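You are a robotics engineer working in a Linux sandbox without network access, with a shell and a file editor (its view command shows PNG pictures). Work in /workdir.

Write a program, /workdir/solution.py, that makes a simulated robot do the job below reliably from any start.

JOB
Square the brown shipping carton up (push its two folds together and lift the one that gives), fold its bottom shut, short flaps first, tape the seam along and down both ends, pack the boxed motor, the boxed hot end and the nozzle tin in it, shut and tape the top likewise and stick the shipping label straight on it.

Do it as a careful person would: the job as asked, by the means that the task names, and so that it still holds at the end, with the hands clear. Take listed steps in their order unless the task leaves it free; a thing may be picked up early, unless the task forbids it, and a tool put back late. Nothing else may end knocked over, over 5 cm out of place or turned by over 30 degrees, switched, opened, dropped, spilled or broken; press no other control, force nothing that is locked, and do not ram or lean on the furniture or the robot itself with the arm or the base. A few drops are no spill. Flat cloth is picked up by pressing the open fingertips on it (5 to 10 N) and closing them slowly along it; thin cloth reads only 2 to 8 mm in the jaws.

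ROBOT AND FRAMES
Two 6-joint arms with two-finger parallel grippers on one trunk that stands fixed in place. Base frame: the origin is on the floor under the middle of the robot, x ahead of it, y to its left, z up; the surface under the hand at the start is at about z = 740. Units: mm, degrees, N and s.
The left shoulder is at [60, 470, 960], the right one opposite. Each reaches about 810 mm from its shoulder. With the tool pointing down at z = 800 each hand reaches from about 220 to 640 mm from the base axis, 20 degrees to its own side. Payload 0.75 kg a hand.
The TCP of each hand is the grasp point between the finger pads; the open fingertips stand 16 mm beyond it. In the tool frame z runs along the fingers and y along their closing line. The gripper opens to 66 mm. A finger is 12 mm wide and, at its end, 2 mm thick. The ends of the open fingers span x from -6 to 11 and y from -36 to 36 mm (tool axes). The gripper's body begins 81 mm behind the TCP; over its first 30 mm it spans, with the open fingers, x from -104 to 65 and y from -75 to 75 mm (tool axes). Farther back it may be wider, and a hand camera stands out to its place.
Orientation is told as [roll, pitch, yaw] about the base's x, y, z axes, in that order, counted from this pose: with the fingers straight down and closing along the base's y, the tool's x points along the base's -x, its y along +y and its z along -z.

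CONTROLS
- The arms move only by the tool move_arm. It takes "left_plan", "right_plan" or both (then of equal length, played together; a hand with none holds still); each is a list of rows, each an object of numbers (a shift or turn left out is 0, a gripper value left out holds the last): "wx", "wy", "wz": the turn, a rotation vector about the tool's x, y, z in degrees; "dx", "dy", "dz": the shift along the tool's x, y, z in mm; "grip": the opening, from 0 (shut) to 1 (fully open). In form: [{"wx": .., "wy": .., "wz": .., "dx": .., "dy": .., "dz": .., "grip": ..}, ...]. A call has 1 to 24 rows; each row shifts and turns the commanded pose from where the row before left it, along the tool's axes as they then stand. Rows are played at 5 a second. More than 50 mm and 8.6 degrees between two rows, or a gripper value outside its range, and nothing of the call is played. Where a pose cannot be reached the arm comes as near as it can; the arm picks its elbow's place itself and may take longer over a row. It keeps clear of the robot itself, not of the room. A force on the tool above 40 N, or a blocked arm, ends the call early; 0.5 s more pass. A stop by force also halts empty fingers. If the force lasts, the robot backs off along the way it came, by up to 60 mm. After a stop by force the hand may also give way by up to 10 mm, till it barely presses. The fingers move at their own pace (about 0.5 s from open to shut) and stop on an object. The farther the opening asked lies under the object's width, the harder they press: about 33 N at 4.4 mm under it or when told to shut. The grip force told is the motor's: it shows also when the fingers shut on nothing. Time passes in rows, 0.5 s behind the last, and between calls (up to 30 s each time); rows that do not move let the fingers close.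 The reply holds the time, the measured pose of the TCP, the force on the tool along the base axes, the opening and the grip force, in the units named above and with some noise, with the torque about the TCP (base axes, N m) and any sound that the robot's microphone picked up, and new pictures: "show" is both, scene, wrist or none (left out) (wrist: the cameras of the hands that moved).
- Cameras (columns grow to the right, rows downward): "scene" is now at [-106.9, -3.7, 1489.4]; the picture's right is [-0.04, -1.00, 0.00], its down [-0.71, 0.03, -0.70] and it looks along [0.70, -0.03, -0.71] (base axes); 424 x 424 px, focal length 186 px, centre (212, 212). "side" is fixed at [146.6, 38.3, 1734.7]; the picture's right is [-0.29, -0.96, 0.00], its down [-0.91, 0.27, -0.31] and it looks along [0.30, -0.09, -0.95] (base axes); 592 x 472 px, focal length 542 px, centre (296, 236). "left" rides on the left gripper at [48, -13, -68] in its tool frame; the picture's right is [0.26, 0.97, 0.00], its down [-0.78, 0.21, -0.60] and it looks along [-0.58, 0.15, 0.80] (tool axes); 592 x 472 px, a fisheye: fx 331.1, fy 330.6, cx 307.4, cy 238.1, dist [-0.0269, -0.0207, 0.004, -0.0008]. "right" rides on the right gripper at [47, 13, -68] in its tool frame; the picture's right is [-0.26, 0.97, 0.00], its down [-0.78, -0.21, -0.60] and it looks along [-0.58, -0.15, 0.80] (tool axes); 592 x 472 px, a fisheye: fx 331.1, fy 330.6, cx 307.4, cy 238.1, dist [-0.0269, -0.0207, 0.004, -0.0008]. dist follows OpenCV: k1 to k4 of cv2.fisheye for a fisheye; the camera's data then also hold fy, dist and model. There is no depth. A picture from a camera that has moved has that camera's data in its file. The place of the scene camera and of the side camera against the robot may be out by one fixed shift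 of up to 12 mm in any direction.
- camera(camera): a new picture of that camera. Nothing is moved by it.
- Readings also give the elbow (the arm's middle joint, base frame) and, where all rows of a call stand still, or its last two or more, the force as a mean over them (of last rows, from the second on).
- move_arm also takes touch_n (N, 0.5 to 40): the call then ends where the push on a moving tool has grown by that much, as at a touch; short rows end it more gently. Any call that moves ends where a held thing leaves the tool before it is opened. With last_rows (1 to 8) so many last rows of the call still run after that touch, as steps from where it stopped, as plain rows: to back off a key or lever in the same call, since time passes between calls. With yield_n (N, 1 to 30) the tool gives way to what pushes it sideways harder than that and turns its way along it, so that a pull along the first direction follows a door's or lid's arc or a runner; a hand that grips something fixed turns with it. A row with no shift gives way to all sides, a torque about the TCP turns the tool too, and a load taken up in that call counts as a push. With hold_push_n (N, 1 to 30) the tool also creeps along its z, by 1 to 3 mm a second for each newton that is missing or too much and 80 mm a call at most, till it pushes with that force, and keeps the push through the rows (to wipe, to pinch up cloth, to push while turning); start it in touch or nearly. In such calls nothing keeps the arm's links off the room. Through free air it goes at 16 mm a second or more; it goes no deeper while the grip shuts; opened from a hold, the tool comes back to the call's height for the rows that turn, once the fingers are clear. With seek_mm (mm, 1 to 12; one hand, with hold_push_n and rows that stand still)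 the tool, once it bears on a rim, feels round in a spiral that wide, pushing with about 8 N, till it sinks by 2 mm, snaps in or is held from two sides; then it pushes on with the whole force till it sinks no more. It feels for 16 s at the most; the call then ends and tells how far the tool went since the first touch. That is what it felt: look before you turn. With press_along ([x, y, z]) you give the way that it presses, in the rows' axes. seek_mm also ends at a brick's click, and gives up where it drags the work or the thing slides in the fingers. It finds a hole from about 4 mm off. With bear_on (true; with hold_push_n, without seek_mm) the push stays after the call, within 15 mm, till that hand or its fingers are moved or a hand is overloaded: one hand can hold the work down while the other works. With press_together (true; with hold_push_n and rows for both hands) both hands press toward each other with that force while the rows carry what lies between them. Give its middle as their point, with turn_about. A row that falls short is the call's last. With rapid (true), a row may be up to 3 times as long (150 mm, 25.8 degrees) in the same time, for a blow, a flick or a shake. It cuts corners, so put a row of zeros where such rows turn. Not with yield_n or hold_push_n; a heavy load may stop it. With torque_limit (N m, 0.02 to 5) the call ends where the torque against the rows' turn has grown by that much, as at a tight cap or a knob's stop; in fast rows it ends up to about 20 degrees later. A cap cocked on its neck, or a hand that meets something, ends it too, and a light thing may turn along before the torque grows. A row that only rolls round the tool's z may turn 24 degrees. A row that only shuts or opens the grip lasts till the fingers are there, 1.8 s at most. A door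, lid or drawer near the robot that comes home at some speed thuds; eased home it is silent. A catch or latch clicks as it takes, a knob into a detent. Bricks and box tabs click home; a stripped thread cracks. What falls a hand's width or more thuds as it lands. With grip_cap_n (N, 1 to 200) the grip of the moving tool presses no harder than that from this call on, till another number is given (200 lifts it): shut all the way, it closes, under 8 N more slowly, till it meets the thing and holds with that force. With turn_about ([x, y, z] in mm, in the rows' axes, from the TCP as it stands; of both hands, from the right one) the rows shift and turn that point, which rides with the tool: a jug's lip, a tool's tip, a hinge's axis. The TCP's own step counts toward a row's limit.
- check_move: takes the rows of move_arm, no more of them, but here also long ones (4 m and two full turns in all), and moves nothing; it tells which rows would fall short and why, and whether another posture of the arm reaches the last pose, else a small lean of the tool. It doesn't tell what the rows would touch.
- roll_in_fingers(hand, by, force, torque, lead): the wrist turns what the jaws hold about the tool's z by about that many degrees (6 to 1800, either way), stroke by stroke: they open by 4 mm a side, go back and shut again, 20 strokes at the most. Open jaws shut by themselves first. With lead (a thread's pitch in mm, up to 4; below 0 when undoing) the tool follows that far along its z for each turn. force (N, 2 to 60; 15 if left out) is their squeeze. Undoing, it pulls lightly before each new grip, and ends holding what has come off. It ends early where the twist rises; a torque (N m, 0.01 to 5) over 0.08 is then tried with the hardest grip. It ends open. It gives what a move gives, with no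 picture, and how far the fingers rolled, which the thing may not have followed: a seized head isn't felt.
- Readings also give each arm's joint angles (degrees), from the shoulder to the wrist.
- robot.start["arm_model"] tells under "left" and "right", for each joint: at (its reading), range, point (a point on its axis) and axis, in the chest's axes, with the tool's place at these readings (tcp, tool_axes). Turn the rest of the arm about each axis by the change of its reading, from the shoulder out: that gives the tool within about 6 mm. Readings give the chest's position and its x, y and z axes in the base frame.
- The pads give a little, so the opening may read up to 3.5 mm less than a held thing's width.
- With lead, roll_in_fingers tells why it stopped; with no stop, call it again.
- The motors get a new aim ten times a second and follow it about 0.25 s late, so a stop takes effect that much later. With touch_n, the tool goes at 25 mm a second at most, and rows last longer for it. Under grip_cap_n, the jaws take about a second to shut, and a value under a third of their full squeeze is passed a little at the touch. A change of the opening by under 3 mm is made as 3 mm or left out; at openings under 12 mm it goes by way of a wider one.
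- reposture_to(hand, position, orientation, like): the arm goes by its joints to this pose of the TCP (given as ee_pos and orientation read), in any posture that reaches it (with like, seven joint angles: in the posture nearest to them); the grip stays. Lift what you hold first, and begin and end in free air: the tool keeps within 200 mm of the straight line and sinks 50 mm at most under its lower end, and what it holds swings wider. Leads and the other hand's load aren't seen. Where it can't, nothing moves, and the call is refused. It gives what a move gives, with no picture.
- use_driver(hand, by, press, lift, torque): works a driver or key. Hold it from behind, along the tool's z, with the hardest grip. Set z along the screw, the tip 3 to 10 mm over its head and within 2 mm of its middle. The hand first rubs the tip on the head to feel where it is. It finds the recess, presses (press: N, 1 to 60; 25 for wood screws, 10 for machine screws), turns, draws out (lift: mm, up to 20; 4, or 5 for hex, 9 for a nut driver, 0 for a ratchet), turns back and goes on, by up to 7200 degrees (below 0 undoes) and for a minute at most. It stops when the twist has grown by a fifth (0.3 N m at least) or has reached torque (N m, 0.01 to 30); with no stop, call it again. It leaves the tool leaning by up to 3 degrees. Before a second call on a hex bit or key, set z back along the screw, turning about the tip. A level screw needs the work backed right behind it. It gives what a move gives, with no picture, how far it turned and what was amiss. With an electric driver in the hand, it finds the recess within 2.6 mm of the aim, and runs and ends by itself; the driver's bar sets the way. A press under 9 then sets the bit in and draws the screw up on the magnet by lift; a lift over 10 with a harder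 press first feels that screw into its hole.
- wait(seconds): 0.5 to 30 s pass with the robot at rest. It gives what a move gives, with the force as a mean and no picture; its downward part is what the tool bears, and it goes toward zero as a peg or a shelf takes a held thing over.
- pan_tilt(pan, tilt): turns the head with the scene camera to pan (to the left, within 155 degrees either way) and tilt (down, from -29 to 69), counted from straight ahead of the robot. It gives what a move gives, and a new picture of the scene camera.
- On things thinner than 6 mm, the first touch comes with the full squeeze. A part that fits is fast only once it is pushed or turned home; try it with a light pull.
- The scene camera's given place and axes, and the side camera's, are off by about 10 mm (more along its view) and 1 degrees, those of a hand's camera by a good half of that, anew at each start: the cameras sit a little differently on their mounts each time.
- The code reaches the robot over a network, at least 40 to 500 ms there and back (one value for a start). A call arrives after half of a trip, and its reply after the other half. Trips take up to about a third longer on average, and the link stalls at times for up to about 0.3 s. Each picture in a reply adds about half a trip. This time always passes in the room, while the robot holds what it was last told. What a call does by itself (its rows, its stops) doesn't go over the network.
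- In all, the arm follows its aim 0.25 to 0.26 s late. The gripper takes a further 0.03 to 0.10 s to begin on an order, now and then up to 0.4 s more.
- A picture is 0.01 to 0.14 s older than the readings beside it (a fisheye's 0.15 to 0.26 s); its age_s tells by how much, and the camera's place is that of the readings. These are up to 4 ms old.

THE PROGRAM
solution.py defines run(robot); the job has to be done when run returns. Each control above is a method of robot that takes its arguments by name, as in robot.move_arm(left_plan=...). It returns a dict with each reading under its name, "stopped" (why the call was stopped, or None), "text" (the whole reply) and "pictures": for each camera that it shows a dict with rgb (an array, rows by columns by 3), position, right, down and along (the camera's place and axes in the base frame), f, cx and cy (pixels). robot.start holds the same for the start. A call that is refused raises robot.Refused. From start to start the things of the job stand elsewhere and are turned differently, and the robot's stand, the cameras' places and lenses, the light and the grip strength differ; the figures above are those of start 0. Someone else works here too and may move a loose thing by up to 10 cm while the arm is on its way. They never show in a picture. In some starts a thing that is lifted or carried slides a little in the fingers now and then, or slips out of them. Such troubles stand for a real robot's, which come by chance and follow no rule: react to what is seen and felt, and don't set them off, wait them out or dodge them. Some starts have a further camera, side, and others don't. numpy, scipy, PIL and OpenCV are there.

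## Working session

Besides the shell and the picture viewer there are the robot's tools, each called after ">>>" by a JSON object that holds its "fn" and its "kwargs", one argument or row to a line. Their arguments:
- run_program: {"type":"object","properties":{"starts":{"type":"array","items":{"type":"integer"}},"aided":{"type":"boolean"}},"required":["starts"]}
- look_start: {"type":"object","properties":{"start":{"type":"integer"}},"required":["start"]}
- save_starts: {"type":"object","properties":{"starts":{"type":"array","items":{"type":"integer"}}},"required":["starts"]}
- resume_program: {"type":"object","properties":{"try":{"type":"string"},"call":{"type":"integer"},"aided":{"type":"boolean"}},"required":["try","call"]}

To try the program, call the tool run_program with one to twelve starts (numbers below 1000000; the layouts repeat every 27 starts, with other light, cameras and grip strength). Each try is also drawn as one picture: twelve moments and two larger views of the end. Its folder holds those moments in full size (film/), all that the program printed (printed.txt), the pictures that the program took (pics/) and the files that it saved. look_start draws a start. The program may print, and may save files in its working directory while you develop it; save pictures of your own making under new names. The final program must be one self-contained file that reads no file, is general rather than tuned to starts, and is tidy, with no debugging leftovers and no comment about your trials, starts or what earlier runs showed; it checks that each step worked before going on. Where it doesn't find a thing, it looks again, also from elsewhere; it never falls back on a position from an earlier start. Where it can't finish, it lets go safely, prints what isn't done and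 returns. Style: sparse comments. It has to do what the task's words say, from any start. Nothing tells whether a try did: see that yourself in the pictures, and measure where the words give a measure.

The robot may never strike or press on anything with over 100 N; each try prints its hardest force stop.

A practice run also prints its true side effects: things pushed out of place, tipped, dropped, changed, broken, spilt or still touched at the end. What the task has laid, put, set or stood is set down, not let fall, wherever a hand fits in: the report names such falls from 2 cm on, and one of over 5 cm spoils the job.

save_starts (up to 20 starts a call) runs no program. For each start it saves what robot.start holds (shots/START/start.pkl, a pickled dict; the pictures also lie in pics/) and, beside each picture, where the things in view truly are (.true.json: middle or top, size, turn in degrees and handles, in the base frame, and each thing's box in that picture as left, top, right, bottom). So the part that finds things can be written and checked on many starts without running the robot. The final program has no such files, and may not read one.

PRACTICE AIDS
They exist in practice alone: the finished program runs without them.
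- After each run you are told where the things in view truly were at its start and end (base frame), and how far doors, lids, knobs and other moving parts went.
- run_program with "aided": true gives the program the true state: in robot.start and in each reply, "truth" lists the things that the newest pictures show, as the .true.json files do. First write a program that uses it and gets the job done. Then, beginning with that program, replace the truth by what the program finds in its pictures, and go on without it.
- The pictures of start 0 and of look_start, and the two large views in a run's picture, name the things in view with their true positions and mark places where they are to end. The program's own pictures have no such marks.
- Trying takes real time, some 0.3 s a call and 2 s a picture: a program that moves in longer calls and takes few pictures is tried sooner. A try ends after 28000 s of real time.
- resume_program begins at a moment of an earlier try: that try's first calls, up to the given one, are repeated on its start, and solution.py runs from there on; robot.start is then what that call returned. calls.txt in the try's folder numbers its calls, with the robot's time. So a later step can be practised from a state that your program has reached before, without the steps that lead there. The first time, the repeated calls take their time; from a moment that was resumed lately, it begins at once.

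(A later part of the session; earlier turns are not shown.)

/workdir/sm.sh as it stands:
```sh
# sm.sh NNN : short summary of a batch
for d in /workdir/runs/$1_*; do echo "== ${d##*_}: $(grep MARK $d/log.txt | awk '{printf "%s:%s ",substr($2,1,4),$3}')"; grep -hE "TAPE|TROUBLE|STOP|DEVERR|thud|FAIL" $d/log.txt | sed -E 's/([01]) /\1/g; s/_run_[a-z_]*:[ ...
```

>>> {"fn": "run_program", "kwargs": {
  "starts": [1,10,15,23,24,25,2,4,6],
  "aided": true
}}

```text
start 1: the program ran to its end; ended at 1325 s after 660 calls; force stops 0; side effects: none; picture: runs/106_start1/film.png
truly, at the start (base frame, mm): boxed motor middle [514.0, 315.0, 775.0], turned -84.0 degrees; brown shipping carton inside top [369.0, 76.0, 818.0], turned -96.0 degrees; boxed hot end middle [422.0, 313.0, 769.0], turned -93.0 degrees; nozzle tin middle [332.0, 306.0, 766.0], turned -89.0 degrees; shipping label middle [439.0, -452.0, 829.0], turned -79.0 degrees; brown shipping carton back bottom flap middle [309.0, -68.0, 751.0], turned to 0.0 degrees (shut 90.0, open 0.0); brown shipping carton back wall middle [398.0, -78.0, 751.0], turned to 178.0 degrees (shut 90.0, open 0.0); brown shipping carton front bottom flap middle [325.0, 81.0, 742.0], turned to 0.0 degrees (shut 90.0, open 0.0); brown shipping carton back top flap middle [486.0, -87.0, 751.0], turned to 0.0 degrees (shut 90.0, open 0.0); brown shipping carton left bottom flap middle [332.0, 115.0, 748.0], turned to 0.0 degrees (shut 90.0, open 0.0); brown shipping carton left wall middle [417.0, 106.0, 748.0], turned to 2.0 degrees (shut 90.0, open 0.0); brown shipping carton front top flap middle [502.0, 62.0, 742.0], turned to 0.0 degrees (shut 90.0, open 0.0); brown shipping carton left top flap middle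 [501.0, 98.0, 748.0], turned to 0.0 degrees (shut 90.0, open 0.0); red tape gun middle [471.0, -294.0, 783.0], turned 13.0 degrees; order board middle [424.0, 313.0, 747.0], turned -89.0 degrees; packing tool board middle [490.0, -373.0, 747.0], turned -79.0 degrees
truly, at the end (base frame, mm): brown shipping carton middle [454.0, 9.0, 792.0], turned -48.0 degrees; boxed motor middle [370.0, -72.0, 766.0], turned -48.0 degrees; boxed hot end middle [431.0, -18.0, 762.0], turned -47.0 degrees; nozzle tin middle [354.0, 5.0, 759.0], turned -56.0 degrees; shipping label middle [395.0, -83.0, 845.0], turned -119.0 degrees; label feeder middle [418.0, -467.0, 791.0], turned -88.0 degrees; order board middle [423.0, 313.0, 747.0], turned -89.0 degrees; red tape gun middle [465.0, -281.0, 783.0], turned 13.0 degrees; packing tool board middle [490.0, -372.0, 747.0], turned -79.0 degrees; brown shipping carton right top flap middle [448.0, -101.0, 839.0], turned to 90.0 degrees (shut 90.0, open 0.0); brown shipping carton back top flap middle [373.0, -73.0, 843.0], turned to 90.3 degrees (shut 90.0, open 0.0); brown shipping carton back wall middle [345.0, -99.0, 792.0], turned to 92.6 degrees (shut 90.0, open 0.0); grey work t-shirt middle [522.0, 633.0, 784.0], its own corners (two of the hem, then the upper outer ends) [[428.0, 625.0, 743.0], [532.0, 651.0, 742.0], [441.0, 504.0, 752.0], [453.0, 692.0, 741.0]], the middle of its top edge [632.0, 601.0, 745.0], 12% lying open; brown shipping carton right wall middle [474.0, -128.0, 792.0], turned to 87.4 degrees (shut 90.0, open 0.0)
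truly, parts that move: brown shipping carton back bottom flap turns from 90 (shut) to 0 (open) degrees: 0 at the start, -24.2 to 90.3 on the way, 90 at the end; brown shipping carton back wall turns from 90 (shut) to 0 (open) degrees: 178 at the start, 45 to 178 on the way, 92.6 at the end; brown shipping carton front bottom flap turns from 90 (shut) to 0 (open) degrees: 0 at the start, -2.6 to 90.3 on the way, 90 at the end; brown shipping carton back top flap turns from 90 (shut) to 0 (open) degrees: 0 at the start, -56.4 to 90.4 on the way, 90.3 at the end; brown shipping carton left bottom flap turns from 90 (shut) to 0 (open) degrees: 0 at the start, -0.3 to 155.6 on the way, 89.7 at the end; brown shipping carton left wall turns from 90 (shut) to 0 (open) degrees: 2 at the start, 2 to 135 on the way, 87.4 at the end; brown shipping carton front top flap turns from 90 (shut) to 0 (open) degrees: 0 at the start, -58.7 to 90.4 on the way, 90.3 at the end; brown shipping carton left top flap turns from 90 (shut) to 0 (open) degrees: 0 at the start, -1.2 to 151.7 on the way, 90 at the end
Not done: stick the label on (an arm was stopped in row 1 (right hand): the arm was blocked (hand on something outside)).
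cpu 215

start 10: the program ran to its end; ended at 1189 s after 563 calls; force stops 0; side effects: none; picture: runs/106_start10/film.png
truly, at the start (base frame, mm): brown shipping carton middle [430.0, 92.0, 742.0], turned -75.0 degrees; boxed motor middle [515.0, 351.0, 775.0], turned -80.0 degrees; brown shipping carton inside top [387.0, 80.0, 818.0], turned -75.0 degrees; boxed hot end middle [424.0, 343.0, 769.0], turned -89.0 degrees; nozzle tin middle [334.0, 331.0, 766.0], turned -85.0 degrees; shipping label middle [419.0, -400.0, 829.0], turned -96.0 degrees; order board middle [426.0, 343.0, 747.0], turned -85.0 degrees; brown shipping carton back bottom flap middle [384.0, -76.0, 751.0], turned to 0.0 degrees (shut 90.0, open 0.0); brown shipping carton front bottom flap middle [344.0, 68.0, 742.0], turned to 0.0 degrees (shut 90.0, open 0.0); brown shipping carton left bottom flap middle [339.0, 103.0, 748.0], turned to 0.0 degrees (shut 90.0, open 0.0); brown shipping carton left wall middle [420.0, 126.0, 748.0], turned to 2.0 degrees (shut 90.0, open 0.0); brown shipping carton back wall middle [469.0, -53.0, 751.0], turned to 178.0 degrees (shut 90.0, open 0.0); brown shipping carton left top flap middle [502.0, 148.0, 748.0], turned to 0.0 degrees (shut 90.0, open 0.0); brown shipping carton front top flap middle [515.0, 115.0, 742.0], turned to 0.0 degrees (shut 90.0, open 0.0); brown shipping carton back top flap middle [555.0, -29.0, 751.0], turned to 0.0 degrees (shut 90.0, open 0.0); red tape gun middle [497.0, -259.0, 783.0], turned -4.0 degrees
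truly, at the end (base frame, mm): brown shipping carton middle [435.0, 26.0, 792.0], turned -40.0 degrees; boxed motor middle [360.0, -66.0, 766.0], turned -41.0 degrees; brown shipping carton inside top [385.0, -33.0, 748.0], turned -40.0 degrees; boxed hot end middle [416.0, -7.0, 762.0], turned -38.0 degrees; nozzle tin middle [336.0, 8.0, 759.0], turned -46.0 degrees; shipping label middle [363.0, -52.0, 845.0], turned -130.0 degrees; label feeder middle [445.0, -403.0, 791.0], turned -96.0 degrees; order board middle [426.0, 343.0, 747.0], turned -85.0 degrees; packing tool board middle [491.0, -339.0, 747.0], turned -96.0 degrees; red tape gun middle [495.0, -243.0, 783.0], turned -5.0 degrees; brown shipping carton back top flap middle [365.0, -66.0, 843.0], turned to 90.3 degrees (shut 90.0, open 0.0); brown shipping carton back wall middle [341.0, -96.0, 792.0], turned to 92.5 degrees (shut 90.0, open 0.0); brown shipping carton right top flap middle [443.0, -83.0, 839.0], turned to 90.0 degrees (shut 90.0, open 0.0); grey work t-shirt middle [522.0, 633.0, 784.0], its own corners (two of the hem, then the upper outer ends) [[428.0, 625.0, 743.0], [532.0, 651.0, 742.0], [441.0, 504.0, 752.0], [453.0, 692.0, 741.0]], the middle of its top edge [632.0, 601.0, 745.0], 12% lying open; brown shipping carton right wall middle [473.0, -107.0, 792.0], turned to 87.5 degrees (shut 90.0, open 0.0); brown shipping carton left top flap middle [332.0, 14.0, 839.0], turned to 90.0 degrees (shut 90.0, open 0.0)
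truly, parts that move: brown shipping carton back bottom flap turns from 90 (shut) to 0 (open) degrees: 0 at the start, -23.6 to 90.3 on the way, 90 at the end; brown shipping carton front bottom flap turns from 90 (shut) to 0 (open) degrees: 0 at the start, -2.7 to 90.3 on the way, 90 at the end; brown shipping carton left bottom flap turns from 90 (shut) to 0 (open) degrees: 0 at the start, -0.3 to 156.2 on the way, 89.7 at the end; brown shipping carton left wall turns from 90 (shut) to 0 (open) degrees: 2 at the start, 2 to 135 on the way, 87.5 at the end; brown shipping carton back wall turns from 90 (shut) to 0 (open) degrees: 178 at the start, 45 to 178 on the way, 92.5 at the end; brown shipping carton left top flap turns from 90 (shut) to 0 (open) degrees: 0 at the start, -0.2 to 151.8 on the way, 90 at the end; brown shipping carton front top flap turns from 90 (shut) to 0 (open) degrees: 0 at the start, -65.8 to 90.4 on the way, 90.3 at the end; brown shipping carton back top flap turns from 90 (shut) to 0 (open) degrees: 0 at the start, -58.1 to 90.3 on the way, 90.3 at the end
The carton is packed, taped and labelled.
cpu 198

start 15: the program ran to its end; ended at 1457 s after 708 calls; force stops 1, the hardest at 45 N; side effects: none; picture: runs/106_start15/film.png
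truly, at the start (base frame, mm): brown shipping carton middle [437.0, 82.0, 742.0], turned -81.0 degrees; boxed motor middle [560.0, 342.0, 775.0], turned -87.0 degrees; brown shipping carton inside top [393.0, 75.0, 818.0], turned -81.0 degrees; boxed hot end middle [468.0, 346.0, 769.0], turned -96.0 degrees; nozzle tin middle [378.0, 345.0, 766.0], turned -92.0 degrees; shipping label middle [407.0, -402.0, 829.0], turned -92.0 degrees; brown shipping carton back bottom flap middle [373.0, -80.0, 751.0], turned to 0.0 degrees (shut 90.0, open 0.0); brown shipping carton back wall middle [461.0, -66.0, 751.0], turned to 178.0 degrees (shut 90.0, open 0.0); order board middle [470.0, 346.0, 747.0], turned -92.0 degrees; brown shipping carton front bottom flap middle [349.0, 68.0, 742.0], turned to 0.0 degrees (shut 90.0, open 0.0); brown shipping carton left bottom flap middle [347.0, 103.0, 748.0], turned to 0.0 degrees (shut 90.0, open 0.0); red tape gun middle [473.0, -255.0, 783.0], turned 0.0 degrees; brown shipping carton back top flap middle [548.0, -52.0, 751.0], turned to 0.0 degrees (shut 90.0, open 0.0); brown shipping carton left wall middle [431.0, 117.0, 748.0], turned to 2.0 degrees (shut 90.0, open 0.0); grey work t-shirt middle [522.0, 632.0, 784.0], its own corners (two of the hem, then the upper outer ends) [[428.0, 624.0, 743.0], [532.0, 651.0, 742.0], [441.0, 504.0, 752.0], [453.0, 692.0, 741.0]], the middle of its top edge [632.0, 600.0, 745.0], 12% lying open; brown shipping carton front top flap middle [525.0, 96.0, 742.0], turned to 0.0 degrees (shut 90.0, open 0.0)
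truly, at the end (base frame, mm): brown shipping carton middle [446.0, 42.0, 792.0], turned -36.0 degrees; boxed motor middle [380.0, -58.0, 766.0], turned -35.0 degrees; brown shipping carton inside top [401.0, -21.0, 748.0], turned -36.0 degrees; boxed hot end middle [432.0, 7.0, 762.0], turned -36.0 degrees; nozzle tin middle [352.0, 16.0, 759.0], turned -47.0 degrees; shipping label middle [286.0, -470.0, 778.0], turned 94.0 degrees; label feeder middle [392.0, -413.0, 791.0], turned -105.0 degrees; order board middle [470.0, 346.0, 747.0], turned -92.0 degrees; packing tool board middle [474.0, -336.0, 747.0], turned -92.0 degrees; red tape gun middle [473.0, -239.0, 783.0], turned 1.0 degrees; grey work t-shirt middle [522.0, 632.0, 784.0], its own corners (two of the hem, then the upper outer ends) [[428.0, 624.0, 743.0], [532.0, 651.0, 742.0], [441.0, 504.0, 752.0], [453.0, 692.0, 741.0]], the middle of its top edge [632.0, 600.0, 745.0], 12% lying open; brown shipping carton back top flap middle [384.0, -56.0, 843.0], turned to 90.3 degrees (shut 90.0, open 0.0); brown shipping carton back wall middle [362.0, -87.0, 792.0], turned to 92.6 degrees (shut 90.0, open 0.0); brown shipping carton right top flap middle [463.0, -67.0, 839.0], turned to 90.0 degrees (shut 90.0, open 0.0); brown shipping carton left top flap middle [345.0, 21.0, 839.0], turned to 90.0 degrees (shut 90.0, open 0.0)
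truly, parts that move: brown shipping carton back bottom flap turns from 90 (shut) to 0 (open) degrees: 0 at the start, -22.9 to 90.4 on the way, 90 at the end; brown shipping carton back wall turns from 90 (shut) to 0 (open) degrees: 178 at the start, 45 to 178 on the way, 92.6 at the end; brown shipping carton front bottom flap turns from 90 (shut) to 0 (open) degrees: 0 at the start, -3 to 90.4 on the way, 90 at the end; brown shipping carton left bottom flap turns from 90 (shut) to 0 (open) degrees: 0 at the start, -1.8 to 155.2 on the way, 89.7 at the end; brown shipping carton back top flap turns from 90 (shut) to 0 (open) degrees: 0 at the start, -58.7 to 90.4 on the way, 90.3 at the end; brown shipping carton left wall turns from 90 (shut) to 0 (open) degrees: 2 at the start, 2 to 135 on the way, 87.4 at the end; brown shipping carton front top flap turns from 90 (shut) to 0 (open) degrees: 0 at the start, -51.3 to 90.3 on the way, 90.2 at the end; brown shipping carton right bottom flap turns from 90 (shut) to 0 (open) degrees: -0 at the start, -1.7 to 151.5 on the way, 89.7 at the end
Not done: stick the label on (an arm was stopped in row 22 (right hand): the force on the tool passed its limit at 45 N (the readi
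cpu 244

start 23: the program ran to its end; ended at 228 s after 121 calls; force stops 1, the hardest at 40 N; side effects: none; picture: runs/106_start23/film.png
truly, at the start (base frame, mm): brown shipping carton middle [472.0, 110.0, 742.0], turned -86.0 degrees; boxed motor middle [530.0, 338.0, 775.0], turned -94.0 degrees; brown shipping carton inside top [428.0, 107.0, 818.0], turned -86.0 degrees; boxed hot end middle [439.0, 353.0, 769.0], turned -103.0 degrees; nozzle tin middle [349.0, 364.0, 766.0], turned -99.0 degrees; shipping label middle [381.0, -416.0, 829.0], turned -94.0 degrees; brown shipping carton back bottom flap middle [394.0, -45.0, 751.0], turned to 0.0 degrees (shut 90.0, open 0.0); brown shipping carton back wall middle [482.0, -39.0, 751.0], turned to 178.0 degrees (shut 90.0, open 0.0); brown shipping carton front bottom flap middle [384.0, 104.0, 742.0], turned to 0.0 degrees (shut 90.0, open 0.0); brown shipping carton left bottom flap middle [385.0, 139.0, 748.0], turned to 0.0 degrees (shut 90.0, open 0.0); brown shipping carton left wall middle [470.0, 145.0, 748.0], turned to 2.0 degrees (shut 90.0, open 0.0); order board middle [441.0, 353.0, 747.0], turned -99.0 degrees; brown shipping carton back top flap middle [571.0, -33.0, 751.0], turned to 0.0 degrees (shut 90.0, open 0.0); brown shipping carton front top flap middle [561.0, 116.0, 742.0], turned to 0.0 degrees (shut 90.0, open 0.0); brown shipping carton left top flap middle [555.0, 151.0, 748.0], turned to 0.0 degrees (shut 90.0, open 0.0); red tape gun middle [455.0, -272.0, 783.0], turned -2.0 degrees
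truly, at the end (base frame, mm): brown shipping carton middle [490.0, 42.0, 747.0], turned -104.0 degrees; boxed motor middle [530.0, 338.0, 775.0], turned -94.0 degrees; brown shipping carton inside top [446.0, 57.0, 823.0], turned -104.0 degrees; boxed hot end middle [439.0, 353.0, 769.0], turned -103.0 degrees; nozzle tin middle [349.0, 364.0, 766.0], turned -99.0 degrees; shipping label middle [381.0, -416.0, 829.0], turned -94.0 degrees; label feeder middle [407.0, -418.0, 791.0], turned -94.0 degrees; packing tool board middle [451.0, -353.0, 747.0], turned -94.0 degrees; red tape gun middle [455.0, -272.0, 783.0], turned -2.0 degrees; order board middle [441.0, 353.0, 747.0], turned -99.0 degrees; brown shipping carton right bottom flap middle [363.0, -110.0, 779.0], turned to -0.2 degrees (shut 90.0, open 0.0); brown shipping carton right wall middle [445.0, -131.0, 781.0], turned to 21.1 degrees (shut 90.0, open 0.0); brown shipping carton back bottom flap middle [369.0, -68.0, 815.0], turned to -10.1 degrees (shut 90.0, open 0.0); brown shipping carton back wall middle [455.0, -90.0, 810.0], turned to 158.9 degrees (shut 90.0, open 0.0); grey work t-shirt middle [522.0, 632.0, 784.0], its own corners (two of the hem, then the upper outer ends) [[428.0, 624.0, 743.0], [532.0, 651.0, 742.0], [441.0, 504.0, 752.0], [453.0, 692.0, 741.0]], the middle of its top edge [632.0, 600.0, 745.0], 12% lying open; brown shipping carton right top flap middle [528.0, -152.0, 783.0], turned to 0.6 degrees (shut 90.0, open 0.0)
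truly, parts that move: brown shipping carton back bottom flap turns from 90 (shut) to 0 (open) degrees: 0 at the start, -23.1 to 0 on the way, -10.1 at the end; brown shipping carton back wall turns from 90 (shut) to 0 (open) degrees: 178 at the start, 99.6 to 178 on the way, 158.9 at the end; brown shipping carton front bottom flap turns from 90 (shut) to 0 (open) degrees: 0 at the start, 0 to 1.1 on the way, 1.1 at the end; brown shipping carton left bottom flap turns from 90 (shut) to 0 (open) degrees: 0 at the start, 0 to 0.2 on the way, 0.2 at the end; brown shipping carton left wall turns from 90 (shut) to 0 (open) degrees: 2 at the start, 2 to 80.4 on the way, 21.1 at the end; brown shipping carton back top flap turns from 90 (shut) to 0 (open) degrees: 0 at the start, 0 to 0.2 on the way, 0.2 at the end; brown shipping carton front top flap turns from 90 (shut) to 0 (open) degrees: 0 at the start, 0 to 2.6 on the way, 0.9 at the end; brown shipping carton left top flap turns from 90 (shut) to 0 (open) degrees: 0 at the start, -1.3 to 0 on the way, -1.1 at the end
Not done: square the carton up, fold the bottom shut, tape the bottom, turn the carton over, pack the goods, fold the top shut, ta
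cpu 33

start 24: the program ran to its end; ended at 1583 s after 753 calls; force stops 1, the hardest at 40 N; side effects: none; picture: runs/106_start24/film.png
truly, at the start (base frame, mm): brown shipping carton middle [434.0, 100.0, 742.0], turned -68.0 degrees; boxed motor middle [544.0, 331.0, 775.0], turned -102.0 degrees; brown shipping carton inside top [393.0, 83.0, 818.0], turned -68.0 degrees; boxed hot end middle [456.0, 358.0, 769.0], turned -111.0 degrees; nozzle tin middle [368.0, 380.0, 766.0], turned -107.0 degrees; shipping label middle [401.0, -418.0, 829.0], turned -83.0 degrees; brown shipping carton back bottom flap middle [408.0, -72.0, 751.0], turned to 0.0 degrees (shut 90.0, open 0.0); brown shipping carton front bottom flap middle [352.0, 67.0, 742.0], turned to 0.0 degrees (shut 90.0, open 0.0); brown shipping carton back wall middle [490.0, -39.0, 751.0], turned to 178.0 degrees (shut 90.0, open 0.0); brown shipping carton left bottom flap middle [342.0, 101.0, 748.0], turned to 0.0 degrees (shut 90.0, open 0.0); order board middle [458.0, 358.0, 747.0], turned -107.0 degrees; brown shipping carton left wall middle [421.0, 133.0, 748.0], turned to 2.0 degrees (shut 90.0, open 0.0); brown shipping carton left top flap middle [500.0, 165.0, 748.0], turned to 0.0 degrees (shut 90.0, open 0.0); red tape gun middle [446.0, -263.0, 783.0], turned 9.0 degrees; brown shipping carton back top flap middle [573.0, -5.0, 751.0], turned to 0.0 degrees (shut 90.0, open 0.0); brown shipping carton front top flap middle [516.0, 133.0, 742.0], turned to 0.0 degrees (shut 90.0, open 0.0)
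truly, at the end (base frame, mm): brown shipping carton middle [442.0, 30.0, 792.0], turned -39.0 degrees; boxed motor middle [368.0, -67.0, 766.0], turned -38.0 degrees; boxed hot end middle [423.0, -3.0, 762.0], turned -40.0 degrees; nozzle tin middle [344.0, 9.0, 759.0], turned -61.0 degrees; shipping label middle [376.0, -50.0, 845.0], turned -131.0 degrees; label feeder middle [423.0, -412.0, 791.0], turned -115.0 degrees; packing tool board middle [459.0, -343.0, 747.0], turned -83.0 degrees; red tape gun middle [441.0, -250.0, 783.0], turned 9.0 degrees; order board middle [458.0, 358.0, 747.0], turned -107.0 degrees; brown shipping carton back wall middle [350.0, -93.0, 792.0], turned to 92.6 degrees (shut 90.0, open 0.0); brown shipping carton right top flap middle [452.0, -80.0, 839.0], turned to 90.0 degrees (shut 90.0, open 0.0); brown shipping carton back top flap middle [374.0, -64.0, 843.0], turned to 90.3 degrees (shut 90.0, open 0.0); brown shipping carton right wall middle [482.0, -103.0, 792.0], turned to 87.4 degrees (shut 90.0, open 0.0); brown shipping carton back bottom flap middle [374.0, -64.0, 742.0], turned to 90.0 degrees (shut 90.0, open 0.0); grey work t-shirt middle [522.0, 633.0, 784.0], its own corners (two of the hem, then the upper outer ends) [[428.0, 625.0, 743.0], [532.0, 651.0, 742.0], [441.0, 504.0, 752.0], [453.0, 692.0, 741.0]], the middle of its top edge [632.0, 601.0, 745.0], 12% lying open; brown shipping carton front top flap middle [418.0, 0.0, 843.0], turned to 90.3 degrees (shut 90.0, open 0.0)
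truly, parts that move: brown shipping carton back bottom flap turns from 90 (shut) to 0 (open) degrees: 0 at the start, -22.9 to 90.4 on the way, 90 at the end; brown shipping carton front bottom flap turns from 90 (shut) to 0 (open) degrees: 0 at the start, -4.2 to 90.4 on the way, 90 at the end; brown shipping carton back wall turns from 90 (shut) to 0 (open) degrees: 178 at the start, 45 to 178 on the way, 92.6 at the end; brown shipping carton left bottom flap turns from 90 (shut) to 0 (open) degrees: 0 at the start, -0.6 to 155.2 on the way, 89.7 at the end; brown shipping carton left wall turns from 90 (shut) to 0 (open) degrees: 2 at the start, 2 to 135 on the way, 87.4 at the end; brown shipping carton left top flap turns from 90 (shut) to 0 (open) degrees: 0 at the start, -1.3 to 151.2 on the way, 90 at the end; brown shipping carton back top flap turns from 90 (shut) to 0 (open) degrees: 0 at the start, -63.6 to 90.4 on the way, 90.3 at the end; brown shipping carton front top flap turns from 90 (shut) to 0 (open) degrees: 0 at the start, -55.9 to 90.4 on the way, 90.3 at the end
The carton is packed, taped and labelled.
cpu 227

start 25: the program ran to its end; ended at 1466 s after 690 calls; force stops 3, the hardest at 40 N; side effects: none; picture: runs/106_start25/film.png
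truly, at the start (base frame, mm): brown shipping carton middle [411.0, 81.0, 742.0], turned -88.0 degrees; boxed motor middle [559.0, 348.0, 775.0], turned -73.0 degrees; brown shipping carton inside top [367.0, 80.0, 818.0], turned -88.0 degrees; boxed hot end middle [469.0, 328.0, 769.0], turned -82.0 degrees; nozzle tin middle [382.0, 305.0, 766.0], turned -78.0 degrees; shipping label middle [446.0, -445.0, 829.0], turned -84.0 degrees; brown shipping carton back bottom flap middle [327.0, -71.0, 751.0], turned to 0.0 degrees (shut 90.0, open 0.0); brown shipping carton back wall middle [416.0, -69.0, 751.0], turned to 178.0 degrees (shut 90.0, open 0.0); brown shipping carton back top flap middle [505.0, -66.0, 751.0], turned to 0.0 degrees (shut 90.0, open 0.0); brown shipping carton front bottom flap middle [323.0, 78.0, 742.0], turned to 0.0 degrees (shut 90.0, open 0.0); brown shipping carton left bottom flap middle [326.0, 114.0, 748.0], turned to 0.0 degrees (shut 90.0, open 0.0); brown shipping carton left wall middle [410.0, 116.0, 748.0], turned to 2.0 degrees (shut 90.0, open 0.0); order board middle [471.0, 329.0, 747.0], turned -78.0 degrees; brown shipping carton front top flap middle [500.0, 84.0, 742.0], turned to 0.0 degrees (shut 90.0, open 0.0); red tape gun middle [492.0, -291.0, 783.0], turned 8.0 degrees; brown shipping carton left top flap middle [495.0, 119.0, 748.0], turned to 0.0 degrees (shut 90.0, open 0.0)
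truly, at the end (base frame, mm): brown shipping carton middle [440.0, 21.0, 792.0], turned -39.0 degrees; boxed motor middle [369.0, -77.0, 766.0], turned -37.0 degrees; brown shipping carton inside top [392.0, -38.0, 748.0], turned -39.0 degrees; boxed hot end middle [426.0, -14.0, 762.0], turned -40.0 degrees; nozzle tin middle [347.0, 0.0, 759.0], turned -36.0 degrees; shipping label middle [369.0, -56.0, 845.0], turned -129.0 degrees; label feeder middle [466.0, -410.0, 791.0], turned -99.0 degrees; order board middle [471.0, 329.0, 747.0], turned -78.0 degrees; red tape gun middle [488.0, -273.0, 783.0], turned 8.0 degrees; packing tool board middle [504.0, -368.0, 747.0], turned -84.0 degrees; brown shipping carton back top flap middle [373.0, -72.0, 843.0], turned to 90.3 degrees (shut 90.0, open 0.0); brown shipping carton back wall middle [349.0, -102.0, 792.0], turned to 92.6 degrees (shut 90.0, open 0.0); brown shipping carton right top flap middle [451.0, -88.0, 839.0], turned to 89.9 degrees (shut 90.0, open 0.0); grey work t-shirt middle [522.0, 633.0, 784.0], its own corners (two of the hem, then the upper outer ends) [[428.0, 625.0, 743.0], [532.0, 651.0, 742.0], [441.0, 504.0, 752.0], [453.0, 692.0, 741.0]], the middle of its top edge [632.0, 601.0, 745.0], 12% lying open; brown shipping carton right wall middle [481.0, -111.0, 792.0], turned to 87.4 degrees (shut 90.0, open 0.0)
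truly, parts that move: brown shipping carton back bottom flap turns from 90 (shut) to 0 (open) degrees: 0 at the start, -24.8 to 90.4 on the way, 90 at the end; brown shipping carton back wall turns from 90 (shut) to 0 (open) degrees: 178 at the start, 45 to 178 on the way, 92.6 at the end; brown shipping carton back top flap turns from 90 (shut) to 0 (open) degrees: 0 at the start, -61 to 90.4 on the way, 90.3 at the end; brown shipping carton front bottom flap turns from 90 (shut) to 0 (open) degrees: 0 at the start, -3.2 to 90.3 on the way, 90 at the end; brown shipping carton left bottom flap turns from 90 (shut) to 0 (open) degrees: 0 at the start, -3 to 155.3 on the way, 89.7 at the end; brown shipping carton left wall turns from 90 (shut) to 0 (open) degrees: 2 at the start, 2 to 135 on the way, 87.4 at the end; brown shipping carton front top flap turns from 90 (shut) to 0 (open) degrees: 0 at the start, -59.8 to 90.4 on the way, 90.2 at the end; brown shipping carton left top flap turns from 90 (shut) to 0 (open) degrees: 0 at the start, -1.3 to 152.2 on the way, 89.9 at the end
Not done: stick the label on (an arm was stopped in row 3 (right hand): the force on the tool passed its limit at 40 N (the readin
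cpu 221

start 2: the program ran to its end; ended at 1680 s after 709 calls; force stops 0; side effects: none; picture: runs/106_start2/film.png
truly, at the start (base frame, mm): brown shipping carton middle [457.0, 70.0, 742.0], turned -94.0 degrees; boxed motor middle [539.0, 323.0, 775.0], turned -107.0 degrees; brown shipping carton inside top [412.0, 74.0, 818.0], turned -94.0 degrees; boxed hot end middle [454.0, 357.0, 769.0], turned -116.0 degrees; nozzle tin middle [369.0, 387.0, 766.0], turned -112.0 degrees; shipping label middle [385.0, -443.0, 829.0], turned -91.0 degrees; brown shipping carton back bottom flap middle [356.0, -73.0, 751.0], turned to 0.0 degrees (shut 90.0, open 0.0); brown shipping carton back wall middle [445.0, -79.0, 751.0], turned to 178.0 degrees (shut 90.0, open 0.0); brown shipping carton front bottom flap middle [368.0, 77.0, 742.0], turned to 0.0 degrees (shut 90.0, open 0.0); brown shipping carton left bottom flap middle [375.0, 112.0, 748.0], turned to 0.0 degrees (shut 90.0, open 0.0); brown shipping carton back top flap middle [534.0, -86.0, 751.0], turned to 0.0 degrees (shut 90.0, open 0.0); brown shipping carton left wall middle [459.0, 105.0, 748.0], turned to 2.0 degrees (shut 90.0, open 0.0); red tape gun middle [450.0, -295.0, 783.0], turned 1.0 degrees; brown shipping carton front top flap middle [545.0, 63.0, 742.0], turned to 0.0 degrees (shut 90.0, open 0.0); brown shipping carton left top flap middle [544.0, 99.0, 748.0], turned to 0.0 degrees (shut 90.0, open 0.0); order board middle [456.0, 356.0, 747.0], turned -112.0 degrees
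truly, at the end (base frame, mm): brown shipping carton middle [447.0, 49.0, 792.0], turned -28.0 degrees; boxed motor middle [395.0, -58.0, 766.0], turned -28.0 degrees; brown shipping carton inside top [410.0, -19.0, 748.0], turned -28.0 degrees; boxed hot end middle [438.0, 11.0, 762.0], turned -29.0 degrees; nozzle tin middle [355.0, 9.0, 759.0], turned -59.0 degrees; shipping label middle [324.0, -136.0, 740.0], turned 148.0 degrees; label feeder middle [373.0, -457.0, 791.0], turned -96.0 degrees; packing tool board middle [452.0, -376.0, 747.0], turned -91.0 degrees; order board middle [456.0, 356.0, 747.0], turned -112.0 degrees; red tape gun middle [450.0, -279.0, 783.0], turned 1.0 degrees; brown shipping carton back wall middle [380.0, -90.0, 792.0], turned to 92.6 degrees (shut 90.0, open 0.0); brown shipping carton back top flap middle [398.0, -56.0, 843.0], turned to 90.3 degrees (shut 90.0, open 0.0); grey work t-shirt middle [522.0, 632.0, 784.0], its own corners (two of the hem, then the upper outer ends) [[428.0, 624.0, 743.0], [532.0, 651.0, 742.0], [441.0, 504.0, 752.0], [453.0, 692.0, 741.0]], the middle of its top edge [632.0, 600.0, 745.0], 12% lying open; brown shipping carton left top flap middle [349.0, 15.0, 839.0], turned to 90.0 degrees (shut 90.0, open 0.0); brown shipping carton right top flap middle [478.0, -57.0, 839.0], turned to 90.0 degrees (shut 90.0, open 0.0)
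truly, parts that move: brown shipping carton back bottom flap turns from 90 (shut) to 0 (open) degrees: 0 at the start, -24.3 to 90.3 on the way, 90 at the end; brown shipping carton back wall turns from 90 (shut) to 0 (open) degrees: 178 at the start, 45 to 178 on the way, 92.6 at the end; brown shipping carton front bottom flap turns from 90 (shut) to 0 (open) degrees: 0 at the start, -3.6 to 90.4 on the way, 90 at the end; brown shipping carton left bottom flap turns from 90 (shut) to 0 (open) degrees: 0 at the start, -1.4 to 155.6 on the way, 89.7 at the end; brown shipping carton back top flap turns from 90 (shut) to 0 (open) degrees: 0 at the start, -57.6 to 90.4 on the way, 90.3 at the end; brown shipping carton left wall turns from 90 (shut) to 0 (open) degrees: 2 at the start, 2 to 135 on the way, 87.4 at the end; brown shipping carton front top flap turns from 90 (shut) to 0 (open) degrees: 0 at the start, -62.6 to 90.4 on the way, 90.1 at the end; brown shipping carton left top flap turns from 90 (shut) to 0 (open) degrees: 0 at the start, -1 to 152.2 on the way, 90 at the end
Not done: stick the label on (an arm was stopped in row 3 (right hand): the held thing left the tool).
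cpu 216

start 4: the program ran to its end; ended at 1379 s after 683 calls; force stops 1, the hardest at 40 N; side effects: none; picture: runs/106_start4/film.png
truly, at the start (base frame, mm): brown shipping carton middle [429.0, 107.0, 742.0], turned -66.0 degrees; boxed motor middle [574.0, 352.0, 775.0], turned -88.0 degrees; brown shipping carton inside top [388.0, 89.0, 818.0], turned -66.0 degrees; boxed hot end middle [482.0, 356.0, 769.0], turned -97.0 degrees; nozzle tin middle [392.0, 356.0, 766.0], turned -93.0 degrees; shipping label middle [417.0, -443.0, 829.0], turned -90.0 degrees; brown shipping carton back bottom flap middle [408.0, -66.0, 751.0], turned to 0.0 degrees (shut 90.0, open 0.0); brown shipping carton front bottom flap middle [348.0, 71.0, 742.0], turned to 0.0 degrees (shut 90.0, open 0.0); brown shipping carton back wall middle [489.0, -31.0, 751.0], turned to 178.0 degrees (shut 90.0, open 0.0); brown shipping carton left bottom flap middle [337.0, 105.0, 748.0], turned to 0.0 degrees (shut 90.0, open 0.0); brown shipping carton left wall middle [415.0, 139.0, 748.0], turned to 2.0 degrees (shut 90.0, open 0.0); brown shipping carton back top flap middle [571.0, 5.0, 751.0], turned to 0.0 degrees (shut 90.0, open 0.0); order board middle [484.0, 356.0, 747.0], turned -93.0 degrees; brown shipping carton front top flap middle [511.0, 142.0, 742.0], turned to 0.0 degrees (shut 90.0, open 0.0); brown shipping carton left top flap middle [493.0, 173.0, 748.0], turned to 0.0 degrees (shut 90.0, open 0.0); red tape gun middle [479.0, -293.0, 783.0], turned 2.0 degrees
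truly, at the end (base frame, mm): brown shipping carton middle [420.0, 52.0, 792.0], turned -42.0 degrees; boxed motor middle [344.0, -38.0, 766.0], turned -42.0 degrees; boxed hot end middle [398.0, 19.0, 762.0], turned -43.0 degrees; nozzle tin middle [321.0, 36.0, 759.0], turned -53.0 degrees; shipping label middle [348.0, -25.0, 845.0], turned -134.0 degrees; label feeder middle [443.0, -442.0, 791.0], turned -90.0 degrees; order board middle [484.0, 356.0, 747.0], turned -93.0 degrees; packing tool board middle [482.0, -374.0, 747.0], turned -90.0 degrees; red tape gun middle [484.0, -275.0, 783.0], turned 2.0 degrees; grey work t-shirt middle [522.0, 632.0, 784.0], its own corners (two of the hem, then the upper outer ends) [[428.0, 624.0, 743.0], [532.0, 651.0, 742.0], [441.0, 504.0, 752.0], [453.0, 692.0, 741.0]], the middle of its top edge [632.0, 600.0, 745.0], 12% lying open; brown shipping carton left top flap middle [317.0, 44.0, 839.0], turned to 90.0 degrees (shut 90.0, open 0.0); brown shipping carton left wall middle [287.0, 68.0, 792.0], turned to 87.4 degrees (shut 90.0, open 0.0); brown shipping carton right top flap middle [424.0, -58.0, 839.0], turned to 90.0 degrees (shut 90.0, open 0.0); brown shipping carton back top flap middle [347.0, -38.0, 843.0], turned to 90.3 degrees (shut 90.0, open 0.0); brown shipping carton back wall middle [321.0, -66.0, 792.0], turned to 92.6 degrees (shut 90.0, open 0.0); brown shipping carton front top flap middle [394.0, 24.0, 843.0], turned to 90.3 degrees (shut 90.0, open 0.0)
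truly, parts that move: brown shipping carton back bottom flap turns from 90 (shut) to 0 (open) degrees: 0 at the start, -21.9 to 90.3 on the way, 90 at the end; brown shipping carton front bottom flap turns from 90 (shut) to 0 (open) degrees: 0 at the start, -3 to 90.3 on the way, 90 at the end; brown shipping carton back wall turns from 90 (shut) to 0 (open) degrees: 178 at the start, 45 to 178 on the way, 92.6 at the end; brown shipping carton left bottom flap turns from 90 (shut) to 0 (open) degrees: 0 at the start, -0.7 to 154.8 on the way, 89.7 at the end; brown shipping carton left wall turns from 90 (shut) to 0 (open) degrees: 2 at the start, 2 to 135 on the way, 87.4 at the end; brown shipping carton back top flap turns from 90 (shut) to 0 (open) degrees: 0 at the start, -58.2 to 90.3 on the way, 90.3 at the end; brown shipping carton front top flap turns from 90 (shut) to 0 (open) degrees: 0 at the start, -60.5 to 90.4 on the way, 90.3 at the end; brown shipping carton left top flap turns from 90 (shut) to 0 (open) degrees: 0 at the start, -1.1 to 152.1 on the way, 90 at the end
The carton is packed, taped and labelled.
cpu 214

start 6: the program ran to its end; ended at 1473 s after 735 calls; force stops 0; side effects: ct label is still touched; picture: runs/106_start6/film.png
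truly, at the start (base frame, mm): boxed motor middle [518.0, 357.0, 775.0], turned -86.0 degrees; brown shipping carton inside top [369.0, 89.0, 818.0], turned -85.0 degrees; boxed hot end middle [426.0, 358.0, 769.0], turned -95.0 degrees; nozzle tin middle [336.0, 355.0, 766.0], turned -91.0 degrees; shipping label middle [391.0, -400.0, 829.0], turned -92.0 degrees; brown shipping carton back bottom flap middle [337.0, -64.0, 751.0], turned to 0.0 degrees (shut 90.0, open 0.0); brown shipping carton back wall middle [426.0, -56.0, 751.0], turned to 178.0 degrees (shut 90.0, open 0.0); brown shipping carton front bottom flap middle [325.0, 86.0, 742.0], turned to 0.0 degrees (shut 90.0, open 0.0); brown shipping carton left bottom flap middle [326.0, 121.0, 748.0], turned to 0.0 degrees (shut 90.0, open 0.0); brown shipping carton left wall middle [410.0, 128.0, 748.0], turned to 2.0 degrees (shut 90.0, open 0.0); brown shipping carton back top flap middle [514.0, -49.0, 751.0], turned to 0.0 degrees (shut 90.0, open 0.0); brown shipping carton front top flap middle [502.0, 100.0, 742.0], turned to 0.0 degrees (shut 90.0, open 0.0); brown shipping carton left top flap middle [495.0, 135.0, 748.0], turned to 0.0 degrees (shut 90.0, open 0.0); red tape gun middle [459.0, -253.0, 783.0], turned 0.0 degrees; order board middle [428.0, 358.0, 747.0], turned -91.0 degrees; packing tool board middle [458.0, -334.0, 747.0], turned -92.0 degrees
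truly, at the end (base frame, mm): brown shipping carton middle [461.0, 51.0, 792.0], turned -31.0 degrees; boxed motor middle [401.0, -56.0, 766.0], turned -29.0 degrees; brown shipping carton inside top [421.0, -14.0, 748.0], turned -31.0 degrees; boxed hot end middle [448.0, 15.0, 762.0], turned -32.0 degrees; nozzle tin middle [368.0, 16.0, 759.0], turned -39.0 degrees; shipping label middle [146.0, -285.0, 833.0], turned -10.0 degrees; label feeder middle [417.0, -401.0, 791.0], turned -92.0 degrees; order board middle [428.0, 358.0, 747.0], turned -91.0 degrees; packing tool board middle [458.0, -334.0, 747.0], turned -92.0 degrees; red tape gun middle [456.0, -238.0, 783.0], turned 0.0 degrees; grey work t-shirt middle [522.0, 632.0, 784.0], its own corners (two of the hem, then the upper outer ends) [[428.0, 624.0, 743.0], [532.0, 651.0, 742.0], [441.0, 504.0, 752.0], [453.0, 692.0, 741.0]], the middle of its top edge [632.0, 600.0, 745.0], 12% lying open; brown shipping carton back wall middle [386.0, -83.0, 792.0], turned to 92.6 degrees (shut 90.0, open 0.0); brown shipping carton back top flap middle [406.0, -51.0, 843.0], turned to 90.3 degrees (shut 90.0, open 0.0); brown shipping carton left top flap middle [361.0, 23.0, 839.0], turned to 90.0 degrees (shut 90.0, open 0.0); brown shipping carton left wall middle [328.0, 42.0, 792.0], turned to 87.4 degrees (shut 90.0, open 0.0); brown shipping carton right top flap middle [485.0, -56.0, 839.0], turned to 90.0 degrees (shut 90.0, open 0.0)
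truly, parts that move: brown shipping carton back bottom flap turns from 90 (shut) to 0 (open) degrees: 0 at the start, -24.4 to 90.3 on the way, 90 at the end; brown shipping carton back wall turns from 90 (shut) to 0 (open) degrees: 178 at the start, 45 to 178 on the way, 92.6 at the end; brown shipping carton front bottom flap turns from 90 (shut) to 0 (open) degrees: 0 at the start, -2 to 90.3 on the way, 90 at the end; brown shipping carton left bottom flap turns from 90 (shut) to 0 (open) degrees: 0 at the start, -3.6 to 155.1 on the way, 89.7 at the end; brown shipping carton left wall turns from 90 (shut) to 0 (open) degrees: 2 at the start, 2 to 135 on the way, 87.4 at the end; brown shipping carton back top flap turns from 90 (shut) to 0 (open) degrees: 0 at the start, -59.1 to 90.4 on the way, 90.3 at the end; brown shipping carton front top flap turns from 90 (shut) to 0 (open) degrees: 0 at the start, -60.8 to 90.4 on the way, 90.1 at the end; brown shipping carton left top flap turns from 90 (shut) to 0 (open) degrees: 0 at the start, -1.9 to 152.1 on the way, 90 at the end
Not done: stick the label on (the label is not straight).
cpu 221
```

```bash
cd /workdir && sh sm.sh 106 16 2>&1 | cut -c1-220 | head -220
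```

```text
== start1: surv:15 slid:38 open:76 squa:88 fold:152 tape:241 lay_:272 turn:288 pack:393 fold:457 tape:535 end:660 
TAPE True
TAPE True
TROUBLE 586 the label is not straight ['', 'label_carton:1347', 'stick_label:1343']
STOP 619 stopped in row 4 (right hand): the held thing left the tool; the commanded pose is now the meas
TROUBLE 619 an arm was stopped in row 4 (right hand): the held thing left the tool ['label_carton:1347', 'stick_label:1320', 'take_label:1312']
STOP 639 stopped in row 1(right hand): the arm was blocked (hand on something outside); the commanded p
TROUBLE 639 an arm was stopped in row 1(right hand): the arm was blocked (hand on something outside) ['stick_label:1320', 'take_label:1307', 'settle:4
TROUBLE 651an arm was stopped in row 1(right hand): the arm was blocked (hand on something outside) ['', '', 'label_carton:1347']
== start10: surv:15 slid:37 open:76 squa:88 fold:150 tape:229 lay_:260 turn:276 pack:378 fold:441 tape:517 end:563 
TAPE True
TAPE True
== start15: surv:15 slid:37 open:75 squa:88 fold:173 tape:261 lay_:293 turn:310 pack:435 fold:497 tape:585 end:708 
TAPE True
STOP 331stopped in row 4 (left hand): the held thing left the tool; the commanded pose is now the measu
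TROUBLE 331an arm was stopped in row 4 (left hand): the held thing left the tool ['pack_goods:1291', '<lambda>:1291', 'pack:1275']
TAPE True
TROUBLE 638 the label is not straight ['', 'label_carton:1347', 'stick_label:1343']
STOP 662 stopped in row 10(right hand): the held thing left the tool; the commanded pose is now the mea
TROUBLE 662 an arm was stopped in row 10(right hand): the held thing left the tool ['label_carton:1347', 'stick_label:1320', 'take_label:1309']
STOP 687 stopped in row 22 (right hand): the force on the tool passed its limit at 45 N (the readings ar
TROUBLE 687 an arm was stopped in row 22 (right hand): the force on the tool passed its limit at 45 N  ['label_carton:1347', 'stick_label:1320', 'take
TROUBLE 699 an arm was stopped in row 22 (right hand): the force on the tool passed its limit at 45 N  ['', '', 'label_carton:1347']
== start2: surv:15 slid:37 open:74 squa:87 fold:150 tape:241 lay_:272 turn:290 pack:389 fold:457 tape:539 end:709 
TAPE True
TAPE True
TROUBLE 590the label is not straight ['', 'label_carton:1347', 'stick_label:1343']
TROUBLE 663 the label is not straight ['', 'label_carton:1347', 'stick_label:1343']
STOP 688 stopped in row 3 (right hand): the held thing left the tool; the commanded pose is now the meas
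TROUBLE 688 an arm was stopped in row 3 (right hand): the held thing left the tool ['label_carton:1347', 'stick_label:1320', 'take_label:1312']
TROUBLE 700an arm was stopped in row 3 (right hand): the held thing left the tool ['', '', 'label_carton:1347']
== start23: surv:15 slid:36 end:121 
STOP 59 stopped in row 17 (left hand): the force on the tool passed its limit at 40N (the readings are
TROUBLE 59 an arm was stopped in row 17 (left hand): the force on the tool passed its limit at 40N ( ['', 'square_up:977', 'open_tube:931']
  TEXT 73 heard: thud
TROUBLE 93 the bench was not felt ['square_up:977', 'let_go:827', 'touch_down:439']
TROUBLE 112 the carton was not found ['square_up:977', 'watch:791', 'find:787']
== start24: surv:15 slid:38 open:76 squa:88 fold:158 tape:331 lay_:363 turn:381 pack:477 fold:549 tape:639 end:753 
TAPE False
TAPE True
TAPE True
STOP 670stopped in row 3 (right hand): the force on the tool passed its limit at 40N (the readings are
TROUBLE 670an arm was stopped in row 3 (right hand): the force on the tool passed its limit at 40N ( ['', 'label_carton:1347', 'stick_label:1336']
STOP 697 stopped in row 10(right hand): the held thing left the tool; the commanded pose is now the mea
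TROUBLE 697 an arm was stopped in row 10(right hand): the held thing left the tool ['label_carton:1347', 'stick_label:1320', 'take_label:1309']
== start25: surv:15 slid:37 open:73 squa:85 fold:147 tape:237 lay_:267 turn:282 pack:378 fold:439 tape:528 end:690 
TAPE True
TAPE True
STOP 556 stopped in row 3 (right hand): the force on the tool passed its limit at 40N (the readings are
TROUBLE 556 an arm was stopped in row 3 (right hand): the force on the tool passed its limit at 40N ( ['', 'label_carton:1347', 'stick_label:1336']
STOP 615 stopped in row 3 (right hand): the force on the tool passed its limit at 40N (the readings are
TROUBLE 615 an arm was stopped in row 3 (right hand): the force on the tool passed its limit at 40N ( ['', 'label_carton:1347', 'stick_label:1336']
STOP 666 stopped in row 3 (right hand): the force on the tool passed its limit at 40N (the readings are
TROUBLE 666 an arm was stopped in row 3 (right hand): the force on the tool passed its limit at 40N ( ['', 'label_carton:1347', 'stick_label:1336']
TROUBLE 681an arm was stopped in row 3 (right hand): the force on the tool passed its limit at 40N ( ['', '', 'label_carton:1347']
== start4: surv:15 slid:36 open:76 squa:89 fold:152 tape:243 lay_:275 turn:290 pack:389 fold:455 tape:547 end:683 
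TAPE True
TAPE True
TROUBLE 591the label is not straight ['', 'label_carton:1347', 'stick_label:1343']
STOP 628 stopped in row 3 (right hand): the force on the tool passed its limit at 40N (the readings are
TROUBLE 628 an arm was stopped in row 3 (right hand): the force on the tool passed its limit at 40N ( ['', 'label_carton:1347', 'stick_label:1336']
== start6: surv:15 slid:36 open:74 squa:86 fold:146 tape:232 lay_:263 turn:281 pack:376 fold:442 tape:530 end:735 
TAPE True
TAPE True
TROUBLE 581the label is not straight ['', 'label_carton:1347', 'stick_label:1343']
TROUBLE 646 the label is not straight ['', 'label_carton:1347', 'stick_label:1343']
TROUBLE 713 the label is not straight ['', 'label_carton:1347', 'stick_label:1343']
TROUBLE 726 the label is not straight ['', '', 'label_carton:1347']
```

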